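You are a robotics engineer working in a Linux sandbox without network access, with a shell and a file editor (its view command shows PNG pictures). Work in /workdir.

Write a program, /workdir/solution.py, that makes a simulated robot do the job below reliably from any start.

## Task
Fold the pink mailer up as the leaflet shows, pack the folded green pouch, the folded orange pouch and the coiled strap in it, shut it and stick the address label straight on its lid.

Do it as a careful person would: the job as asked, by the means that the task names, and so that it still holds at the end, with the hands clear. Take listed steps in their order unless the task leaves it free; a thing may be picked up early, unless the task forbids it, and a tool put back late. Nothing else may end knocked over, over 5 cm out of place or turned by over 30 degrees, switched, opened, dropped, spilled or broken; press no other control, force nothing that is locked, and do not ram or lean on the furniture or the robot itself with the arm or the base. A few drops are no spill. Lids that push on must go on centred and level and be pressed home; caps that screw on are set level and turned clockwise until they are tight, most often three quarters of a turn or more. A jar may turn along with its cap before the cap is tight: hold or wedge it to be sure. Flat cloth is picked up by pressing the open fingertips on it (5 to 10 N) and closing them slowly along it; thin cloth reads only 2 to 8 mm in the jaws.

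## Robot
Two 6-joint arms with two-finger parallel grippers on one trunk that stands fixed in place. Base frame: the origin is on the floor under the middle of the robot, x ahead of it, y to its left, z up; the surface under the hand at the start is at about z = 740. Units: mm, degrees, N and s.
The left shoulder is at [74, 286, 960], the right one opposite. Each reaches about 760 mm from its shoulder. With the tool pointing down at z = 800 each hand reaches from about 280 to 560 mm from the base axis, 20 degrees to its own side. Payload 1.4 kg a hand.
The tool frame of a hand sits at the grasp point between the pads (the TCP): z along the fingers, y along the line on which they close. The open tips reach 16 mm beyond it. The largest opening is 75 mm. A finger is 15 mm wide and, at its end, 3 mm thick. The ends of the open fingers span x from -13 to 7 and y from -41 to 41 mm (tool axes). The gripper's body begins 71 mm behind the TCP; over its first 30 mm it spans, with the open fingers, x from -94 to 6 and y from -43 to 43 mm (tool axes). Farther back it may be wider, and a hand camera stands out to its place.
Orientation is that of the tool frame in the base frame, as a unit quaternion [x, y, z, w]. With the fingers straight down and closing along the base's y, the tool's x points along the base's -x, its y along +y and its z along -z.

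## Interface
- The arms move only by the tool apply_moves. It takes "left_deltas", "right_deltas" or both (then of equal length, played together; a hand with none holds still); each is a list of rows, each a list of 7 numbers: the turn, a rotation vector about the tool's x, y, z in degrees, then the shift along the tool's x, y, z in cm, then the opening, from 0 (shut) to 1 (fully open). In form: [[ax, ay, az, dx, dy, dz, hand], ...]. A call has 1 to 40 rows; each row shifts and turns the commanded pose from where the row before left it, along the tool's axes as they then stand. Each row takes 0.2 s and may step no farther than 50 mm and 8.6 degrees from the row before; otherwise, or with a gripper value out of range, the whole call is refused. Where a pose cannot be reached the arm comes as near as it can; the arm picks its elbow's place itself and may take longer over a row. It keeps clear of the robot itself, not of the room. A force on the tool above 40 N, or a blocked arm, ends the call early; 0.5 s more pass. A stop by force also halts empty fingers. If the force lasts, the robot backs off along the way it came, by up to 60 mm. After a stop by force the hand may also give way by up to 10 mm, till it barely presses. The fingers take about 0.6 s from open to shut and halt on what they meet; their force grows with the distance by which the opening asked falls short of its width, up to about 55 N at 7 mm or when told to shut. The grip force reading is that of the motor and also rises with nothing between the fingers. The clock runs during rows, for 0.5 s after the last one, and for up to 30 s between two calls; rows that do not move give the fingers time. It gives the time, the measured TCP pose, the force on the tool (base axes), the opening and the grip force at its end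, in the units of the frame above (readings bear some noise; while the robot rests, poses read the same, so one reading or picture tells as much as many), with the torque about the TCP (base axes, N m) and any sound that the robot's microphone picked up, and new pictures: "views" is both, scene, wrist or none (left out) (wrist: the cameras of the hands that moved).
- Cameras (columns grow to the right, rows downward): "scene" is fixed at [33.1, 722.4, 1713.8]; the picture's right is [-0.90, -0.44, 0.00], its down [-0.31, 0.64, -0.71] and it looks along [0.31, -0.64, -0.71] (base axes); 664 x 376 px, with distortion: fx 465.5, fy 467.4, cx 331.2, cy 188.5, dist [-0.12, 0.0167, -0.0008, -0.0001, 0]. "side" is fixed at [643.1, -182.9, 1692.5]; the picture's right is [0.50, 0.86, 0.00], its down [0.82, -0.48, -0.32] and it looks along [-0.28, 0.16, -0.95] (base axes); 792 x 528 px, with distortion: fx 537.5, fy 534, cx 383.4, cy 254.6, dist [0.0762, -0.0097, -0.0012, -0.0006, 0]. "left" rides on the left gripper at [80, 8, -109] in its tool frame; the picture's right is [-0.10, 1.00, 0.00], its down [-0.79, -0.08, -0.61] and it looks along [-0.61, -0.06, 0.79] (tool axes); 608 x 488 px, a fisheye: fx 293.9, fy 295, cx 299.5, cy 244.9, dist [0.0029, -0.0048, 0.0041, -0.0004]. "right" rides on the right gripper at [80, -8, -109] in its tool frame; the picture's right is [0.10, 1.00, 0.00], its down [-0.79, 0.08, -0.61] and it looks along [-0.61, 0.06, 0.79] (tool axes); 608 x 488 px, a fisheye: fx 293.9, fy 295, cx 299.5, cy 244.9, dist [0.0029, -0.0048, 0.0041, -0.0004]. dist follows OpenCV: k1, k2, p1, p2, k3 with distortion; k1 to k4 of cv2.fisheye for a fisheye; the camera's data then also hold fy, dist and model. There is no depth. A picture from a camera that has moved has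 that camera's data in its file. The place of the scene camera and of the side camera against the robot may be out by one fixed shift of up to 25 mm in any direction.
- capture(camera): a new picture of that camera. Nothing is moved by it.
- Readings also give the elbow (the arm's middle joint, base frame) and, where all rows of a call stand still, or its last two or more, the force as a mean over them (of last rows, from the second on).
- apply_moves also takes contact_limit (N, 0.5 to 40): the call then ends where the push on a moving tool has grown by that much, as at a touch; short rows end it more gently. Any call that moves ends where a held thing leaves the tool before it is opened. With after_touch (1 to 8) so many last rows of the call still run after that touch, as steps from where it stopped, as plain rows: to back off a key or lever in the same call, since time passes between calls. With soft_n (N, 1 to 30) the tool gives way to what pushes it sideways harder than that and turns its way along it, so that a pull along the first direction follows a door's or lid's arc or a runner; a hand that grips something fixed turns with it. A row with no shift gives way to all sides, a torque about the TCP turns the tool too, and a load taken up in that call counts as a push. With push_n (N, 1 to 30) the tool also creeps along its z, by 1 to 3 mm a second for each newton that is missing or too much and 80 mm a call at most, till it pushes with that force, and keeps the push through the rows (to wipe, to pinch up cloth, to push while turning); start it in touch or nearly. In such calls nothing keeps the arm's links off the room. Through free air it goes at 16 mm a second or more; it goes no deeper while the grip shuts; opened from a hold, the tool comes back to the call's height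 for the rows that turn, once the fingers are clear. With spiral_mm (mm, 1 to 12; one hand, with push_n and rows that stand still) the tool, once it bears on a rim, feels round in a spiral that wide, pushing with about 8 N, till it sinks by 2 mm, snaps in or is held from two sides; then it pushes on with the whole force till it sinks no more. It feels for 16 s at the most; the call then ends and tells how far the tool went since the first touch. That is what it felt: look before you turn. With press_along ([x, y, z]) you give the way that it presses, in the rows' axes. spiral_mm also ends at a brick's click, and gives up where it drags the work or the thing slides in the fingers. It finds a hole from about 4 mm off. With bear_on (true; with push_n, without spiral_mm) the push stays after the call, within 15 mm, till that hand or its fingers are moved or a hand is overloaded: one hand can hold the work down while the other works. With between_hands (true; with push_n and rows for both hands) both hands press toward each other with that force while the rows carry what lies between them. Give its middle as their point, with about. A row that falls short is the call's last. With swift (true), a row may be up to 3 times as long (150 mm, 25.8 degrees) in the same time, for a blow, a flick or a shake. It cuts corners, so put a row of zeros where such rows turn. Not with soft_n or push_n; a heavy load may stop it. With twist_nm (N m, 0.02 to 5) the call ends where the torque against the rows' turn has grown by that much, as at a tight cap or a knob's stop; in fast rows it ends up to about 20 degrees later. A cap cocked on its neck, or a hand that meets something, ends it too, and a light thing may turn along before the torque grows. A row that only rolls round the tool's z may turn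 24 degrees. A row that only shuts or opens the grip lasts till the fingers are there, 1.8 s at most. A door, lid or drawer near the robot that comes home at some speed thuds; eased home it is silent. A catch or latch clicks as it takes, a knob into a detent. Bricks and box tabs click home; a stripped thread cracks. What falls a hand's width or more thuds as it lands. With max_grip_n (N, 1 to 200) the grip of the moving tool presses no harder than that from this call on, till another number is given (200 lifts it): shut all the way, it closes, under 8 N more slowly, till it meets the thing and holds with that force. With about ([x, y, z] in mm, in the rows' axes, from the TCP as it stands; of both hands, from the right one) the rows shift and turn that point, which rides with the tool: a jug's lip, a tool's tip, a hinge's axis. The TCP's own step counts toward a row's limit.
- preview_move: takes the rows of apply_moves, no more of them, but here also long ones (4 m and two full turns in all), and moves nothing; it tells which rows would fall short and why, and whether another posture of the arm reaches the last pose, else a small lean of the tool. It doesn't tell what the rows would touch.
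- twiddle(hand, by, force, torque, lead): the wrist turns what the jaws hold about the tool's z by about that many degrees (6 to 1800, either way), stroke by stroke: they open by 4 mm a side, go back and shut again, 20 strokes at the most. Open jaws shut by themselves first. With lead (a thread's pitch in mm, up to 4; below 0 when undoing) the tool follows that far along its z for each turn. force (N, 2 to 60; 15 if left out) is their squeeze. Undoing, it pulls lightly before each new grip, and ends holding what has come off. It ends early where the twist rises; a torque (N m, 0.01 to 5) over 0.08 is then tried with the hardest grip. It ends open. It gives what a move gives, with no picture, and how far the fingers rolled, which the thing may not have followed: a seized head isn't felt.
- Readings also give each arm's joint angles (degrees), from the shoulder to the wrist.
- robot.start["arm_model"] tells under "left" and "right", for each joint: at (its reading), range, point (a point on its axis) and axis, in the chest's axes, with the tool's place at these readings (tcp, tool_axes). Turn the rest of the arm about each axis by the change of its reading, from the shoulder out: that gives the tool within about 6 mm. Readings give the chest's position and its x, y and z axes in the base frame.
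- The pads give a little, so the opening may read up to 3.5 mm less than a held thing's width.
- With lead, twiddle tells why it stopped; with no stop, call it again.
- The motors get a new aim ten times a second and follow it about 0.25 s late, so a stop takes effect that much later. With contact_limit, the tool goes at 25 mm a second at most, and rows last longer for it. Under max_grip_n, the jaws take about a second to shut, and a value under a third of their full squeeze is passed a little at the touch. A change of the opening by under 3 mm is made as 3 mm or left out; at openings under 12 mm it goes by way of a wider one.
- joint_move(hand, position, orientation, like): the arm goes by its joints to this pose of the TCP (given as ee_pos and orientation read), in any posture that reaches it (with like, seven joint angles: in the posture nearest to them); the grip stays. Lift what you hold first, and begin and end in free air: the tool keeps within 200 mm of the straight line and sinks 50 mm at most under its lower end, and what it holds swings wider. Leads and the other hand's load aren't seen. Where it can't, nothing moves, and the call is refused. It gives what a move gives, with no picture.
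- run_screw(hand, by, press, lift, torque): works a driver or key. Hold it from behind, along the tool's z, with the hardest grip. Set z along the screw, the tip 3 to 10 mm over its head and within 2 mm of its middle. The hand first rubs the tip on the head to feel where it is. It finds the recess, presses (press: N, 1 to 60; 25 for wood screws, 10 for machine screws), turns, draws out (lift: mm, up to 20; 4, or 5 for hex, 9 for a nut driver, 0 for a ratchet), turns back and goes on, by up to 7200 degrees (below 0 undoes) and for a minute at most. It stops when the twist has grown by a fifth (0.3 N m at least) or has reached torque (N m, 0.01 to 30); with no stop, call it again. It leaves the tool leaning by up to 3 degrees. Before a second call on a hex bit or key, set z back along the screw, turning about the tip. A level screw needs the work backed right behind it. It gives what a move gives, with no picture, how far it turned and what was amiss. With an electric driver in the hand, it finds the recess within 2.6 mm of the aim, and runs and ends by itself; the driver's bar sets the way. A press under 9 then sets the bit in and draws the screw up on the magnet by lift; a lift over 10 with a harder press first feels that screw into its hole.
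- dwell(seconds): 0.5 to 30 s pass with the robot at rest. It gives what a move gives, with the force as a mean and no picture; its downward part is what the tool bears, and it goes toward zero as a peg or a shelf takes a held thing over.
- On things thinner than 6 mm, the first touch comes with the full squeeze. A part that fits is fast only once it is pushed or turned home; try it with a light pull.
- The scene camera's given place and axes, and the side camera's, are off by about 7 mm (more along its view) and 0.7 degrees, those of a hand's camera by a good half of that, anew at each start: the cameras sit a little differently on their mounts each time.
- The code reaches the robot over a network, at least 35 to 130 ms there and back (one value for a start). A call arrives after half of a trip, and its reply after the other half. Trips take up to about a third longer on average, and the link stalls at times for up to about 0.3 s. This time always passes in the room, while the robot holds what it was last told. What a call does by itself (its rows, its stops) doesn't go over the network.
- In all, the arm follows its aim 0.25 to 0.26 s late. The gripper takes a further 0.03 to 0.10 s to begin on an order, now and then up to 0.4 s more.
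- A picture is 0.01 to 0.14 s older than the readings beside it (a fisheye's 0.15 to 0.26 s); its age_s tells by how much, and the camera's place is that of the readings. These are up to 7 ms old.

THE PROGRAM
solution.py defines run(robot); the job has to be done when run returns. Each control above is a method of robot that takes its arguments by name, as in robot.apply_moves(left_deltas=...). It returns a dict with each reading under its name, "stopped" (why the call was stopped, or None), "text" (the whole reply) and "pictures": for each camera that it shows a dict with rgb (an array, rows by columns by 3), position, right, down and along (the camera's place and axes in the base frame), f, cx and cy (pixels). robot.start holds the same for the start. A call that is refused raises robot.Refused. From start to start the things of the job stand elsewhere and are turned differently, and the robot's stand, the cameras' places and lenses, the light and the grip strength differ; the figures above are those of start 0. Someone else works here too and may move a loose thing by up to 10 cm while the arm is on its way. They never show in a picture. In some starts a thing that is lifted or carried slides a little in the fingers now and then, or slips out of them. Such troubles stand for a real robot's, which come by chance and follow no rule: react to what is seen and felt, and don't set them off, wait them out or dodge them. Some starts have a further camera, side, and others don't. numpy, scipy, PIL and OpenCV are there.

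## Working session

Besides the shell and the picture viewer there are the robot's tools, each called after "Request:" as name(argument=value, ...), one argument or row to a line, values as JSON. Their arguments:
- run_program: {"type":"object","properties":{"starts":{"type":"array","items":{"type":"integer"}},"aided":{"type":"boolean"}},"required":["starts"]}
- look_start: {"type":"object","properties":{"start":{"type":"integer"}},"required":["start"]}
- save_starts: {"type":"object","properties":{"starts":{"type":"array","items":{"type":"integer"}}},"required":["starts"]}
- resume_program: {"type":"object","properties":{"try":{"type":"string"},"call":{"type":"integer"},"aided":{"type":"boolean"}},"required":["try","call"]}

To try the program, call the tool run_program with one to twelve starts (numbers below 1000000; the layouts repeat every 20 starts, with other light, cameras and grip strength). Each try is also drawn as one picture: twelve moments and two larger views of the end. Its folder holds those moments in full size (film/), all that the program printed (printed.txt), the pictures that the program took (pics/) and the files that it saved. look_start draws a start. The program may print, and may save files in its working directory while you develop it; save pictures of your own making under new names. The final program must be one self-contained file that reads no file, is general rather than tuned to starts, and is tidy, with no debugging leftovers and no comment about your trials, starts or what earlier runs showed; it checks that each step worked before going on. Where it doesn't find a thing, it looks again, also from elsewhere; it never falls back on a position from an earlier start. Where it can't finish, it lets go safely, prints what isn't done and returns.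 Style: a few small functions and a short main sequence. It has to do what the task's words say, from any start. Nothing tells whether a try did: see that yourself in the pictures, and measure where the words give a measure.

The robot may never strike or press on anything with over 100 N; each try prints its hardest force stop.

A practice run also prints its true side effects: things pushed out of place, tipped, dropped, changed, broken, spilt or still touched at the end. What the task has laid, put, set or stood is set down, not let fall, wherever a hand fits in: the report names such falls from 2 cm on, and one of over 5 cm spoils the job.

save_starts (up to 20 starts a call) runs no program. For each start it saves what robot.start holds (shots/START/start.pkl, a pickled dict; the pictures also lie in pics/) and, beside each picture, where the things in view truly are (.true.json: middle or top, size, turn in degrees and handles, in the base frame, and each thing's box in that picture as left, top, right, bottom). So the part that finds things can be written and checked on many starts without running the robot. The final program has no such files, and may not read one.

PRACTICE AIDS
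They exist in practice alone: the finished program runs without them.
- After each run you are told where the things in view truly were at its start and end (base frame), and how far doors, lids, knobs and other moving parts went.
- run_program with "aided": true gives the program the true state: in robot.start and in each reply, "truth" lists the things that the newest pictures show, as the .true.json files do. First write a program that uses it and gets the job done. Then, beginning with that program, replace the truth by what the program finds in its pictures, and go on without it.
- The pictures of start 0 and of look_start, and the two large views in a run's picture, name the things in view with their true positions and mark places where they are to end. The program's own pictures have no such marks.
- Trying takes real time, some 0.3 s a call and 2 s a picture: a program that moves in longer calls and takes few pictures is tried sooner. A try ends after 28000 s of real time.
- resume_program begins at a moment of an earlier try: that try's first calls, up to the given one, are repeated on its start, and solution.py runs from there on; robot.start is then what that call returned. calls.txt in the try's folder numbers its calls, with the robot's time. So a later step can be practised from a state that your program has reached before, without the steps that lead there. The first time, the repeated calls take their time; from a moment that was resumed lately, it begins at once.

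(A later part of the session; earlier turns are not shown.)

```bash
cd /workdir; cat src/c_job.py
```

```text
# ---------------------------------------------------------------- moving and looking

def wrench(T, force, point=TIP):
    """A force at a point of the hand, as force and torque about the tool."""
    return np.r_[force, np.cross(T[:3, :3] @ point / 1000, force)]


def unloaded(way):
    return way._replace(load=NO_LOAD)


def raised(way, height):
    return way._replace(pose=pose(p=height * Z) @ way.pose, load=NO_LOAD)


def withdrawn(way, distance):
    return way._replace(pose=way.pose @ pose(p=-distance * Z), load=NO_LOAD)


class Job:
    """The robot, and all that is known about the things on the table."""

    def __init__(self, robot):
        self.robot, self.reading = robot, robot.start
        self.arms = {s: Arm(robot.start, s) for s in (RIGHT, LEFT)}
        self.box, self.angles, self.fixed = None, dict(FLAT), set()
        self.sightings, self.views, self.things = [], [], {}
        self.done, self.clicks = set(), 0
        self.table = self.stations = None

    def call(self, control, **arguments):
        try:
            reply = getattr(self.robot, control)(**arguments)
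        except self.robot.Refused as refusal:
            raise Trouble(f"{control} was refused: {refusal}")
        self.reading = {**self.reading, **reply}
        self.clicks += sum(line.count("click") for line in reply["text"].split("\n") if line.startswith("heard"))
        for arm in self.arms.values():
            rough = np.array(self.reading[arm.name + "_joint angles"])[JOINTS]
            arm.joints = arm.inverse(read_pose(self.reading, arm.name), rough)[0]
        return reply

    def gap(self, s):
        return self.reading[self.arms[s].name + "_finger_gap"]

    def tip(self, s):
        """Where the fingertips are in the mailer's frame, mirrored for the left hand."""
        return place(inv(self.box) @ self.arms[s].true_pose(), TIP) * (s, 1, 1)

    def lag(self, s):
        """How far the fingertips are from where they should be."""
        return np.linalg.norm(place(self.arms[s].true_pose(), TIP) - place(self.arms[s].goal.pose, TIP))

    def way(self, s, point, along, camera=NEAR, gap=0, force=(0, 0, 0), pad=None, depth=0, share=1, frame=None):
        """A way point with the fingertips at a point; with pad, the one fingertip on that side."""
        frame, mirror = self.box if frame is None else frame, np.array([s, 1.0, 1.0])
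        R, tip = aim(mirror * along, mirror * camera), TIP - depth * Z
        if pad is not None:
            tip = tip + Y * gap / 2 * np.sign(R[:, 1] @ (mirror * pad))
        T = frame @ pose(R, mirror * point - R @ tip)
        return Way(T, gap, wrench(T, frame[:3, :3] @ (mirror * force), tip * (1, share, 1)))

    def move(self, routes, speed=150, spin=38, **options):
        """Take one or both hands through their way points."""
        aims, joints = [], {s: self.arms[s].joints for s in routes}
        for ways in zip(*routes.values()):
            legs = {s: (self.arms[s].goal, way) for s, way in zip(routes, ways)}
            count = int(np.ceil(max(max(*np.divide(apart(a.pose, b.pose), (speed / 5, spin / 5)),
                                        np.linalg.norm(b.load[:3] - a.load[:3]) / 3, 0.5) for a, b in legs.values()) - 1e-6))
            for t in np.arange(1, count + 1) / count:
                aims.append({})
                for s, (a, b) in legs.items():
                    arm = self.arms[s]
                    arm.goal = Way(blend(a.pose, b.pose, t), a.gap + (b.gap - a.gap) * t, a.load + (b.load - a.load) * t)
                    joints[s] = arm.joints_for(arm.goal, joints[s])
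                    aims[-1][s] = arm.nearest(joints[s]), arm.goal.gap
        self.play(aims, options)

    def bridge(self, aims):
        """Put aims in between wherever one row cannot get from one to the next."""
        last, rows = {s: arm.command for s, arm in self.arms.items()}, []
        for aimed in aims:
            count = int(max(np.divide(apart(last[s], T), (48, 8.4)).max() for s, (T, _) in aimed.items())) + 1
            rows += [{s: (blend(last[s], T, k / count), gap) for s, (T, gap) in aimed.items()} for k in range(1, count + 1)]
            last.update({s: T for s, (T, _) in aimed.items()})
        return rows

    def play(self, aims, options):
        """Send the aims as rows; go on after a harmless stop or a row that fell short."""
        hitches = 0
        while aims:
            aims, rows = self.bridge(aims), {}
            for aimed in aims[:40]:
                for s, (T, gap) in aimed.items():
                    arm = self.arms[s]
                    step, arm.command, arm.gap = inv(arm.command) @ T, T, gap
                    row = [*rotvec(step[:3, :3]), *step[:3, 3] / 10, np.clip(gap / 75, 0, 1)]
                    rows.setdefault(arm.name + "_deltas", []).append([float(x) for x in row])
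            reply = self.call("apply_moves", **rows, **options)
            fault = re.search(r"(?:stopped in|out of reach[^\n]*?) row (\d+)", reply["text"])
            if not fault and not reply["stopped"]:
                aims = aims[40:]
                continue
            wanted = {s: (arm.command, arm.gap) for s, arm in self.arms.items()}
            for s, arm in self.arms.items():
                if reply["stopped"]:
                    arm.command = read_pose(self.reading, arm.name)
                elif s in aims[0] and not self.take_bearings(arm):
                    arm.command = aims[int(fault.group(1)) - 1][s][0]
            hitches += 1
            if not fault or hitches > 6 or reply["stopped"] and "left the tool" not in reply["stopped"]:
                raise Trouble(reply["stopped"] or "a pose is out of reach")
            row = int(fault.group(1)) - 1 if reply["stopped"] else int(fault.group(1)) + hitches - 1
            aims = [{**wanted, **aimed} if reply["stopped"] else aimed for aimed in aims[row:] or aims[-1:] * (hitches < 2)]

    def take_bearings(self, arm):
        """Make the measured pose the commanded one, if the robot allows it."""
        measured = read_pose(self.reading, arm.name)
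        try:
            self.call("joint_move", hand=arm.name, position=list(self.reading[arm.name + "_ee_pos"]),
                      orientation=list(self.reading[arm.name + "_orientation"]),
                      like=list(self.reading[arm.name + "_joint angles"]))
        except Trouble:
            return False
        arm.command = measured
        return True

    def go(self, s, *ways, **options):
        self.move({s: ways}, **options)

    def travel(self, s, way, **options):
        """Go to a way point in free air, turning the way that the joints can follow."""
        arm = self.arms[s]
        start, end = arm.inverse(arm.goal.pose, arm.joints)[0], arm.inverse(way.pose)[0]
        between = [pose(arm.forward(start + (end - start) * t)[0][:3, :3], blend(arm.goal.pose, way.pose, t)[:3, 3])
                   for t in ((1 / 3, 2 / 3) if apart(arm.goal.pose, way.pose)[1] > 60 else ())]
        self.go(s, *[Way(T, way.gap, NO_LOAD) for T in between], way, speed=220, spin=41, **options)

    def push(self, s, ways, speed=50, share=1.0, spin=35):
        """Move one hand while the other, which holds the mailer down, takes up the sideways push."""
        holder = self.arms[-s].goal

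        def counter(way):
            side = -share * way.load[:2]
            side = side * min(1, 6 / (np.linalg.norm(side) + 1e-6))
            return holder._replace(load=wrench(holder.pose, np.r_[side, holder.load[2]]))

        self.move({s: ways, -s: [counter(way) for way in ways]}, speed, spin)

    def catch_up(self, sides, axes, within):
        """Push a little harder till the fingertips have made up, along these axes, what friction held them back."""
        for _ in range(4):
            lags = {s: axes * (place(self.arms[s].goal.pose, TIP) - place(self.arms[s].true_pose(), TIP)) for s in sides}
            if max(np.linalg.norm(lag) for lag in lags.values()) < within:
                return
            goals = {s: self.arms[s].goal for s in sides}
            self.move({s: [goal._replace(load=goal.load + wrench(goal.pose, 1.4 * lags[s] / max(np.linalg.norm(lags[s]), within + 3)))] * 2
                       for s, goal in goals.items()})

    def wait(self, seconds, s=RIGHT):
        self.go(s, *[self.arms[s].goal] * int(seconds * 5))

    def view(self, s):
        """A picture from a hand's camera, once the arm has come to rest."""
        arm, other = self.arms[s], self.arms[-s]
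        for _ in range(8):
            before = arm.true_pose()
            self.wait(0.2, s)
            if np.divide(apart(before, arm.true_pose()), (1.2, 0.25)).max() < 1:
                break
        picture = self.call("capture", camera=arm.name)["pictures"][arm.name]
        return View(picture, arm.true_pose() @ arm.camera, arm.solids(self.gap(s))[2:-2] + other.solids(self.gap(-s)))

    def fixed_views(self):
        solids = [part for s, arm in self.arms.items() for part in arm.solids(self.gap(s))]
        pictures = [self.call("capture", camera=name)["pictures"][name]
                    for name in ("scene", "side") if name in self.robot.start["pictures"]]
        return [View(picture, camera_pose(picture), solids) for picture in pictures]

    def rest_way(self, s):
        """Beside the mailer, out of the other hand's way, with the camera on it."""
        x, y = self.box[:2, 3]
        v, z, leaning, gap = (-25, 190, 40, 75) if "tray" in self.done else (max(min(0, 310 - x), -70), 140, 35, 0)
        along = slant(leaning, np.degrees(np.arctan2(20 - v, 170)))
        return self.way(s, (175, v, z), along, -along * (1, 1, 0), gap, frame=flat(x, y, -90))

    def rest(self, s):
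        way = self.rest_way(s)
        distance, angle = apart(self.arms[s].goal.pose, way.pose)
        if distance > 25 or angle > 10:
            self.travel(s, way, max_grip_n=200)

    def look(self, s, unsure=None):
        """From the hand's place of rest, measure where the mailer is and how far its creases are folded."""
        unsure = unsure or {}
        wider = {n: (a - 30, a + 30) for n, a in self.angles.items() if a and n not in self.fixed}
        for side, steps, swing in ((s, ((8, 2), (3, 1)), unsure), (s, ((28, 4), (12, 1), (5, 1)), {**wider, **unsure}),
                                   (-s, ((28, 4), (12, 1), (5, 1)), {**wider, **unsure})):
            if side != s and self.arms[side].goal.load.any():
                break
            self.rest(side)
            view = self.view(side)
            box, angles = search_mailer(view, self.box, self.angles, swing, steps)
            loose = [n for n in CREASES if (angles[n] or n in swing) and n not in self.fixed]
            _, box, angles, count, share = fit_outline(view, box, angles, loose, (1.0, 0.25), 20.0, (10, 6, 4, 3))
            if count > 50 and share > 0.6:
                self.box, self.angles = box, angles
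                return
        raise Trouble("the mailer is not seen clearly")

    def let_go(self):
        """Unload both hands, free what they pinch and draw them back from the work."""
        for s, arm in self.arms.items():
            arm.goal = Way(arm.true_pose(), arm.gap, NO_LOAD)
        for s, arm in sorted(self.arms.items(), key=lambda item: -item[1].goal.pose[2, 3]):
            self.take_bearings(arm)
            if self.box is None or apart(arm.goal.pose, self.rest_way(s).pose)[0] < 30:
                continue
            loose = arm.goal._replace(gap=min(75, self.gap(s) + 12) if self.gap(s) > 1.5 else 0)
            self.go(s, loose, loose, loose, withdrawn(loose, 50), speed=60, max_grip_n=200)
            u, v, z = self.tip(s)
            self.go(s, raised(arm.goal, max(0, 125 - z)), speed=80)
            if v > 35 and u < 190:
                self.go(s, arm.goal._replace(pose=pose(p=s * (190 - u) * self.box[:3, 0]) @ arm.goal.pose), speed=80)
            self.rest(s)


def until(job, what, done, step, *arguments, tries=3):
    """Do a step till it has worked; after trouble, let go and look anew."""
    for _ in range(tries):
        if done():
            return
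        try:
            step(job, *arguments)
        except Trouble as trouble:
            print(f"{what}: {trouble}")
            job.let_go()
            job.look(RIGHT, {n: (a - 60, a + 60) for n, a in job.angles.items() if a and n not in job.fixed})
    if not done():
        raise Trouble(f"could not {what}")


# ---------------------------------------------------------------- getting to know the table

def park(job, s):
    job.travel(s, job.way(s, (400, 0, 210), -Z, gap=75, frame=flat(310, 0, -90)))


def viewpoints(job, s, count):
    """Varied way points from which the camera sees the flat blank behind the open fingers."""
    arm, random, ways = job.arms[s], np.random.default_rng(len(job.sightings)), []
    sight = unit(TIP - arm.mount[:3, 3])
    for roll in np.linspace(95, -25, count):
        for attempt in range(200):
            target = place(job.box, (random.uniform(-70, 70), random.uniform(0, 150), 0))
            bearing = np.degrees(np.arctan2(*(target - arm.points[0])[1::-1]))
            R = (rot(Z, bearing) @ rot(Y, random.uniform(-45, 8)) @ rot(X, random.uniform(-30, 30))
                 @ rot(Z, s * (roll + random.uniform(-1, 1) * attempt / 2)) @ np.diag([-1.0, 1, -1]))
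            ray = R @ sight
            tip = target - ray * random.uniform(95, 170) / max(-ray[2], 0.01)
            way = Way(pose(R, tip - R @ TIP), 75, NO_LOAD)
            hand = place(way.pose, np.vstack(hand_parts(75)))
            if ray[2] < -0.5 and hand[:, 0].max() < 560 and (s * hand[:, 1]).max() < 270 and arm.reaches(way):
                ways.append(way)
                break
    return ways


def solve_errors(job, sightings):
    """Both arms' errors and the blank's places that explain the sightings best; also how far each is off."""
    arms, size = list(job.arms.values()), len(ERROR_MEAN)
    places = {key: box for _, _, _, key, box in sightings}
    torques = [job.arms[s].weight_torques(q) for s, q, *_ in sightings]

    def errors(x):
        own = dict(zip(job.arms, x[:2 * size].reshape(2, -1)))
        boxes = {key: box @ flat(*d, 0) for (key, box), d in zip(places.items(), x[2 * size:].reshape(-1, 3))}
        misses = [inv(boxes[key] @ eye @ inv(job.arms[s].camera)) @ job.arms[s].true_pose(q, own[s], torque)
                  for (s, q, eye, key, _), torque in zip(sightings, torques)]
        return np.concatenate([np.r_[miss[:3, 3], 4 * rotvec(miss[:3, :3])] for miss in misses])

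    prior = np.r_[ERROR_MEAN, ERROR_MEAN, np.zeros(3 * len(places))]
    sigma = np.r_[ERROR_SIGMA, ERROR_SIGMA, np.full(3 * len(places), 50.0)]
    x = prior
    for tolerance in (50, 10, 4):
        x, left = regress(errors, x, prior, sigma, tolerance)
    for arm, own in zip(arms, x[:2 * size].reshape(2, -1)):
        arm.errors = own
        arm.goal = arm.goal._replace(pose=arm.true_pose())
    job.box = list(places.values())[-1] @ flat(*x[-3:], 0)
    return np.abs(left).reshape(-1, 6).max(1)


def calibrate(job):
    """Learn the arms' errors from pictures of the flat blank, which has to lie still meanwhile."""
    for _ in range(3):
        sightings, views, key = [], [], job.reading["time_s"]
        for s, count in ((RIGHT, 5), (LEFT, 5), (RIGHT, 1)):
            park(job, -s)
            for way in viewpoints(job, s, count):
                job.travel(s, way)
                view = job.view(s)
                box, _ = search_mailer(view, job.box, FLAT, {}, ((30, 4), (14, 1), (6, 1)))
                eye, box, _, agree, share = fit_outline(view, box, FLAT, [], (15.0, 4.0), 0.01, (28, 20, 12, 8, 5, 4))
                if agree > 60 and share > 0.75:
                    job.box = box
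                    sightings.append((s, job.arms[s].joints, inv(box) @ eye, key, box))
                    views.append(view)
        if min(sum(s == side for s, *_ in sightings) for side in job.arms) < 3:
            continue
        job.views = job.views[-20:] + list(zip(views, sightings))
        for s, arm in job.arms.items():
            arm.camera = find_mount(arm, [view for view, sighting in job.views if sighting[0] == s])
        if solve_errors(job, job.sightings + sightings)[-len(sightings):].max() < 6:
            job.sightings += sightings
            for view, (s, q, *_) in job.views:
                view.camera = job.arms[s].true_pose(q) @ job.arms[s].camera
            return
    raise Trouble("could not measure the blank")


def overview(job, s, offsets, x=400):
    """Pictures of the table from high up on the hand's own side."""
    views = []
    for u in offsets:
        job.travel(s, job.way(s, (u, 0, 230), lean(np.interp(u, (20, 220), (16, 0)), 12), (0.85, -0.5, 0), gap=75, frame=flat(x, 0, -90)), max_grip_n=200)
        views.append(job.view(s))
    return views


def locate(job, name, views=()):
    """Find a thing anywhere on the table: in these views, else in new ones from elsewhere."""
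    s = LEFT if name == "label" else RIGHT
    for more in (lambda: views, lambda: overview(job, s, (240, 420), 440), job.fixed_views, lambda: overview(job, s, (560, 330), 340)):
        seen = more()
        score, where = find_exactly(name, seen, flat(450, -300 * s, 0), 400) if seen else (0, None)
        if score > 0.4:
            job.things[name] = where
            return
    raise Trouble(f"could not find the {name}")


def survey(job):
    """Find the blank, calibrate on it, then find the other things and the free part of the table."""
    views = [View(picture, camera_pose(picture)) for picture in job.robot.start["pictures"].values()]
    for s in sorted(job.arms, key=lambda s: s * job.arms[s].goal.pose[1, 3]):
        park(job, s)
    score, job.box = find("mailer", views + job.fixed_views(), flat(380, 0, 0), 320, 8)
    if score < 0.25:
        score, job.box = find("mailer", overview(job, RIGHT, (100, 300)), flat(380, 0, 0), 320, 8)
    if score < 0.25:
        raise Trouble("could not find the mailer")
    calibrate(job)
    seen = {}
    for s, offsets in ((RIGHT, (20, 220, 420, 600)), (LEFT, (200, 400))):
        seen[s] = overview(job, s, offsets)
        park(job, s)
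    for name in (*ITEMS, "label"):
        locate(job, name, seen[LEFT if name == "label" else RIGHT])
    job.table = Table(seen[RIGHT] + seen[LEFT] + [view for view, _ in job.views], job.box, job.things)
```

```bash
cd /workdir; cat src/d_place.py
```

```text
# ---------------------------------------------------------------- making room

Item = namedtuple("Item", "half_size u floor")
ITEMS = {"green pouch": Item((48, 23), -23, CARD), "orange pouch": Item((48, 23), -23, CARD + 18),
         "strap": Item((20, 20), 50, CARD)}
# Room that the card and the low hands take up in the mailer's frame, as (u0, u1, v0, v1).
FLAT_ROOM = [(-270, 270, -70, 105), (-155, 155, 105, 225), (-92, 250, 225, 298)]
FOLDING_ROOM = [(-328, 328, -185, 0), (-305, 305, 0, 50), (-295, 295, 50, 215)]
ITEM_ROOM = [(-262, 262, -140, 305)]
FEEDER = (-60, 60, -16, 102)
BLANK = np.vstack([points[::2] for points in RIMS.values()])


def outside(room, frame, points):
    """How far each point lies outside the room's rectangles; below 0 inside."""
    u, v, _ = place(inv(frame), points).T
    return np.min([np.max([u0 - u, u - u1, v0 - v, v - v1], 0) for u0, u1, v0, v1 in room], 0)


class Table:
    """A map of the table top: its near edge, what stands on it, and the spots that are free."""
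    STEP, RADIUS, CENTRE = 6, 720, flat(420, -60, 0)

    def __init__(self, views, box, things):
        ticks = np.arange(-self.RADIUS, self.RADIUS + 0.1, self.STEP)
        cells = place(self.CENTRE, np.dstack([*np.meshgrid(ticks, ticks), np.zeros((len(ticks),) * 2)]))
        maps = np.array([view.plan(view.evidence(wood), self.CENTRE, self.RADIUS, self.STEP) for view in views])
        bare = np.uint8(maps.max(0) > 0.5)
        covered = [place(box, points) for points in RIMS.values()]
        covered += [place(things[name], rim(rectangle(-a, a, -b, b), 50)) for name, ((a, b), *_) in ITEMS.items()]
        for points in covered:
            corners = [np.int32((points - cells[0, 0])[:, :2] / self.STEP + 0.5)]
            cv2.polylines(cv2.fillPoly(bare, corners, 1), corners, True, 1, 5)
        xs, front = cells[0, :, 0], place(box, BLANK)[:, 0].min()
        rise = np.convolve(maps[:, np.abs(cells[:, 0, 1] + 50) < 300].mean((0, 1)), [1, 1, 0, -1, -1], "same")
        self.edge = xs[np.argmax(rise * (np.abs(xs - front + 15) < 80))]
        solid = np.uint8((maps.min(0) < -0.5) & (bare == 0) & (xs > box[0, 3] + 100))
        solid = cv2.morphologyEx(solid, cv2.MORPH_OPEN, np.ones((5, 5)))
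        self.feeder = place(things["label"], rim(rectangle(*FEEDER), 10))
        self.obstacles = np.vstack([cells[solid > cv2.erode(solid, np.ones((5, 5)))], self.feeder])
        free = cv2.erode(cv2.morphologyEx(bare, cv2.MORPH_CLOSE, np.ones((5, 5))), np.ones((19, 19)))
        self.spots = cells[(free > 0) & (xs > self.edge + 60)][::7]

    def intrusion(self, room, frame):
        return max(0, -outside(room, frame, self.obstacles).min())


def choose_stations(job):
    """Where to raise the back wall, while the blank is long, and where to do the rest."""
    def best(room, margin, xs, wanted, y):
        return min((25 * job.table.intrusion(room, flat(x, y, -90)) + 30 * max(0, job.table.edge + margin - x) + abs(x - wanted), x, y)
                   for x in xs)

    pairs = [(best(FLAT_ROOM, 68, range(255, 406, 10), 335, y), best(FOLDING_ROOM, 95, range(385, 426, 10), 400, y))
             for y in range(-180, 61, 10)]
    job.stations = [flat(x, y, -90) for _, x, y in min(pairs, key=lambda p: p[0][0] + p[1][0] + np.interp(p[0][2], (-180, -120, 0, 60), (430, 72, 0, 36)))]


def slide_path(job):
    """Poses that take the flat blank to its station, with a detour where the straight way is blocked."""
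    start, end = job.box, job.stations[0]
    routes = [[start, end]] + [[start, pose(start[:3, :3], via), pose(end[:3, :3], via), end]
                               for via in block(np.arange(260, 441, 45), np.arange(-200, 101, 50), [TABLE])]
    room = [(-225, 225, -60, 60), (-146, 146, -118, 205), (-85, 85, 205, 283)]

    def poses(route):
        return [blend(a, b, t) for a, b in zip(route, route[1:])
                for t in np.linspace(0, 1, int(np.divide(apart(a, b), (25, 7)).max()) + 2)[1:]]

    def cost(path):
        return len(path) + sum(max(job.table.intrusion(room, T) - 3, 0) + max(job.table.edge + 70 - T[0, 3], 0) for T in path)

    return [start] + min(map(poses, routes), key=cost)


def hold_way(job, s, spot, box, out, z, force=(0, 0, 0)):
    """Shut fingertips at a notch of the blank's rim, leaning as far as the arm needs to get there."""
    point = place(box, (*spot, z)) + out
    radial = (point - job.arms[s].points[0]) * (1, 1, 0)
    along = lean(12) @ flat(0, 0, -90)[:3, :3].T * (1, s, 1) + unit(radial) * np.interp(np.linalg.norm(radial), (420, 580, 660), (0, 0.5, 0.9))
    R = aim(along, np.array([-0.2, -s, 0]))
    T = pose(R, point - R @ TIP)
    return Way(T, 0, wrench(T, np.array(force, float)))


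def slide_blank(job):
    """Set a fingertip in each of two opposite notches and slide the blank along its path as far as they can."""
    path = slide_path(job)

    def stretch(spots):
        for k, box in enumerate(path):
            tips = {s: place(box, (*spot, 0)) for s, spot in spots.items()}
            near_feeder = min(np.linalg.norm(job.table.feeder - tip, axis=1).min() for tip in tips.values()) < 40
            if near_feeder or tips[LEFT][1] - tips[RIGHT][1] < 125 or not all(
                    job.arms[s].reaches(hold_way(job, s, spots[s], box, 0, 0)) for s in spots):
                return k
        return len(path)

    notches = (((104, 120), (-104, 120)), ((0, -111), (86, 226)), ((0, -111), (-86, 226)))
    spots = max(({RIGHT: a, LEFT: b} for pair in notches for a, b in (pair, pair[::-1])), key=stretch)
    path = path[:stretch(spots)]
    if len(path) < 2:
        raise Trouble("no hold on the blank is within reach")

    def both(*steps):
        def way(s, box, out, z, press=0, squeeze=0, before=None):
            inward = box[:3, :3] @ unit([*np.subtract(spots[-s], spots[s]), 0])
            drift = np.zeros(3) if before is None else place(box, (*spots[s], 0)) - place(before, (*spots[s], 0))
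            force = squeeze * inward - press * Z + (0.5 * press + 1) * drift / (np.linalg.norm(drift) + 2)
            return hold_way(job, s, spots[s], box, -out * inward, z, force)
        return {s: [way(s, *step) for step in steps] for s in spots}

    for s, (way,) in both((path[0], 14, 90)).items():
        job.travel(s, way)
    job.move(both((path[0], 14, 15)))
    job.move(both((path[0], 14, 0), (path[0], 14, 0, 9), (path[0], 0, 0, 7, 4.5),
                  *[(box, 0, 0, 7, 3, before) for before, box in zip(path, path[1:])]), 50, 15)
    job.box = path[-1]
    job.catch_up(spots, X + Y, 7)
    job.move(both((job.box, 0, 0, 7, 3), (job.box, 4, 0, 2), (job.box, 12, 6), (job.box, 14, 90)), 80)
    job.rest(LEFT)
    job.look(RIGHT)


def at_station(job, slack):
    distance, angle = apart(job.box, job.stations[0])
    dx, dy = job.box[:2, 3] - job.stations[0][:2, 3]
    return max(distance / 18, angle / 5, -dx / 10, dy / 11) < slack


# ---------------------------------------------------------------- the things to pack

Grip = namedtuple("Grip", "lean offset tilt opening")


def item_way(job, frame, grip, z, gap):
    """The hand over an item whose u points toward the camera; z counts from where it grips."""
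    R = rot(X, grip.tilt)
    height = 4 + 7 * abs(polar(grip.lean)[1]) + gap / 2 * abs(polar(grip.tilt)[1])
    return job.way(RIGHT, (grip.offset + 4 - grip.lean / 4.5, 0, height + z), R @ lean(grip.lean), R @ OUT, gap, frame=frame)


def choose_grip(job, name, packable):
    """The easiest grip within reach, as a frame on the item and how the hand sits in it; None if there is none."""
    round_item = name == "strap"
    options = block(range(0, 360, 20 if round_item else 180), (0,) if round_item else (0, 12, -12, 24, -24),
                    (14, 22, 6) if packable else (14, 22, 4, 32, 40, 47, -6, -16), (0,) if round_item else (10, 22) if packable else (10, 22, 30),
                    (0,) if packable else (0, 6, -6), (75, 62))
    others = [([(-a, a, -b, b)], job.things[other]) for other, ((a, b), *_) in ITEMS.items() if other != name]
    toward = job.arms[RIGHT].points[0] - job.things[name][:3, 3]

    def cost(option):
        heading, skew, leaning, offset, tilt, opening = option
        facing = unit(toward[:2]) @ polar(yaw_of(job.things[name]) + heading + 30)
        return abs(skew) / 12 + abs(leaning - 14) / 12 + offset / 15 + abs(tilt) / 5 + (75 - opening) / 10 - facing / 2

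    for elbow, (heading, skew, *grip) in block((33,) if packable else (33, 0), sorted(options, key=cost)):
        frame, grip = job.things[name] @ flat(0, 0, heading + skew, 0), Grip(*grip)
        tips = place(frame, block(grip.offset + np.array([-18, 8]), np.array([-1, 1]) * (grip.opening / 2 + 3), [0]))
        if (all(outside(room, other, tips).min() > 3 for room, other in others)
                and all(job.arms[RIGHT].reaches(item_way(job, frame, grip, z, grip.opening), 5, elbow) for z in (0, 70))):
            return frame, grip
    return None


def pick(job, name, packable):
    """Look at an item from close above, grip it, and return its frame and the grip."""
    for _ in range(4):
        choice = choose_grip(job, name, packable)
        if choice is None:
            raise Trouble(f"no grip on the {name} is within reach")
        frame, grip = choice
        job.travel(RIGHT, item_way(job, frame, grip, 75, grip.opening), max_grip_n=200)
        score, seen = find_exactly(name, [job.view(RIGHT)], job.things[name], 130)
        if score < 0.4:
            job.go(RIGHT, raised(job.arms[RIGHT].goal, 80))
            locate(job, name)
            continue
        before, job.things[name] = job.things[name], seen
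        turn = 0 if name == "strap" else (yaw_of(inv(before) @ seen) + 90) % 180 - 90
        frame = pose(rot(Z, turn) @ frame[:3, :3], seen[:3, 3])
        if apart(before, seen)[0] < 25 and abs(turn) < 12 and job.arms[RIGHT].reaches(item_way(job, frame, grip, 0, 75), 2, 0):
            job.go(RIGHT, *[item_way(job, frame, grip, z, grip.opening) for z in (40, 20)])
            job.go(RIGHT, item_way(job, frame, grip, 0, grip.opening), speed=60)
            width = 2 * ITEMS[name].half_size[1]
            job.go(RIGHT, *[item_way(job, frame, grip, 0, width)._replace(gap=0)] * 6, max_grip_n=20)
            if holds(job, name):
                return frame, grip
            job.go(RIGHT, *[item_way(job, frame, grip, z, grip.opening) for z in (0, 0, 0, 75)], max_grip_n=200)
    raise Trouble(f"could not grip the {name}")


def holds(job, name):
    return -14 < job.gap(RIGHT) - 2 * ITEMS[name].half_size[1] < 8


def carried(job, name, frame, grip, z):
    return item_way(job, frame, grip, z, 2 * ITEMS[name].half_size[1])._replace(gap=0)


def item_clearance(job, points):
    """How far points are from all that the mailer and the hands will sweep."""
    if "tray" in job.done:
        return outside([(-120, 190, -90, 120)], job.box, points)
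    return np.min([outside(ITEM_ROOM, frame, points) for frame in (*slide_path(job)[::2], *job.stations)], 0)


def well_placed(job, name):
    a, b = ITEMS[name].half_size
    corners = place(job.things[name], block((-a, a), (-b, b), [0]))
    return item_clearance(job, corners).min() > 0 and choose_grip(job, name, True) is not None


def swivel(job, name):
    """Push one end of a far pouch away, so that its other end swings round within reach."""
    thing = job.things[name]
    away = unit((thing[:3, 3] - job.arms[RIGHT].points[0]) * (1, 1, 0))
    signs, R = np.sign(away @ thing[:3, :2]), aim(1.3 * away - Z, np.cross(away, Z))

    def at(angle, z):
        point = place(thing, (*signs * ((-25, 0) + 63 * polar(angle) + 25 * polar(angle - 90)), z))
        return Way(pose(R, point - R @ TIP), 0, NO_LOAD)

    job.travel(RIGHT, at(-18, 70))
    job.go(RIGHT, *[at(angle, 8) for angle in (-18, 0, 16, 32, 50)], at(25, 10), at(10, 80), speed=60)
    job.things[name] = thing @ hinge(-25 * signs[0] * X, Z, 48 * signs.prod())


def set_aside(job, name):
    """Carry an item low over the table to a free spot from which it can be packed."""
    if name != "strap" and choose_grip(job, name, False) is None:
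        swivel(job, name)
    frame, grip = pick(job, name, False)
    shoulder, spots = job.arms[RIGHT].points[0], job.table.spots
    reach = np.linalg.norm((spots - shoulder)[:, :2], axis=1)
    room = np.min([np.linalg.norm(spots - job.things[other][:3, 3], axis=1) for other in ITEMS if other != name], 0)
    costs = 10 * np.maximum(58 - item_clearance(job, spots), 0) + np.linalg.norm(spots - frame[:3, 3], axis=1) / 4 + np.maximum(reach - 460, 0)
    usable = (room > 105) & (reach < 590) & (spots[:, 1] < job.box[1, 3])
    targets = (flat(*spot[:2], np.degrees(np.arctan2(*(shoulder - spot)[1::-1])) + turn)
               for spot in spots[usable][np.argsort(costs[usable])] for turn in (30, 60))
    target = next((T for T in targets if all(job.arms[RIGHT].reaches(item_way(job, T, g, z, 75), 10)
                                             for g in (grip, Grip(22, 10, 0, 75)) for z in (0, 70))), frame)
    job.go(RIGHT, carried(job, name, frame, grip, 26), speed=80)
    if holds(job, name):
        job.travel(RIGHT, carried(job, name, target, grip, 26))
        job.things[name] = target
    if holds(job, name):
        job.go(RIGHT, carried(job, name, target, grip, 1), speed=60)
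    low = job.arms[RIGHT].goal._replace(gap=grip.opening)
    job.go(RIGHT, low, low, low, raised(low, 80), max_grip_n=200)
    score, seen = find_exactly(name, [job.view(RIGHT)], job.things[name], 130)
    job.things[name] = seen
    if score < 0.4:
        job.go(RIGHT, raised(low, 160))
        locate(job, name)


def make_room(job):
    """Move the items out of the way and slide the blank to where both hands can work on it."""
    choose_stations(job)
    for name in sorted(ITEMS, key=lambda name: job.things[name][1, 3]):
        until(job, f"set the {name} aside", lambda: well_placed(job, name), set_aside, name)
    job.go(RIGHT, raised(job.arms[RIGHT].goal, max(0, 140 - job.tip(RIGHT)[2])))
    job.look(RIGHT)
    slack = iter((1, 1, 1, 1, 1.3, 1.6, 2))
    until(job, "slide the blank", lambda: at_station(job, next(slack)), slide_blank, tries=6)
    calibrate(job)
    job.views = []
    job.rest(RIGHT)


def pack_item(job, name):
    """Set an item down in the tray, with the jaws across it and the hand clear of the lid."""
    if choose_grip(job, name, True) is None:
        set_aside(job, name)
    frame, grip = pick(job, name, True)
    item, tilted = ITEMS[name], grip._replace(tilt=16)

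    def over(z, u=item.u):
        v = np.interp(item.floor + z, (3, 23, 50, 85), (11, 8, -3, -8))
        return carried(job, name, job.box @ flat(u, v, 0, item.floor), tilted, z)

    top = 88 - item.floor
    job.go(RIGHT, carried(job, name, frame, grip, 26), speed=80)
    if holds(job, name):
        job.travel(RIGHT, over(top, 185))
    if holds(job, name):
        job.go(RIGHT, over(top))
    if holds(job, name):
        job.go(RIGHT, over(50 - item.floor), over(20), speed=80)
        job.go(RIGHT, over(0), speed=40)
        job.go(RIGHT, *[over(z)._replace(gap=job.gap(RIGHT) + 9) for z in (0, 0, 0, 0, 20, 50 - item.floor)], speed=60)
    else:
        job.go(RIGHT, raised(job.arms[RIGHT].goal, max(0, 100 - job.tip(RIGHT)[2])))
    job.travel(RIGHT, over(top + 10, item.u + 10)._replace(gap=66), max_grip_n=200)
    score, seen = find_exactly(name, [job.view(RIGHT)], job.box @ flat(item.u, 0, 0, item.floor), 90)
    inside = score > 0.25 and outside([(-70, 70, -36, 36)], job.box, seen[None, :3, 3])[0] < 0
    job.look(RIGHT)
    if inside:
        job.things[name] = seen
        job.done.add(name)
    else:
        locate(job, name)
```

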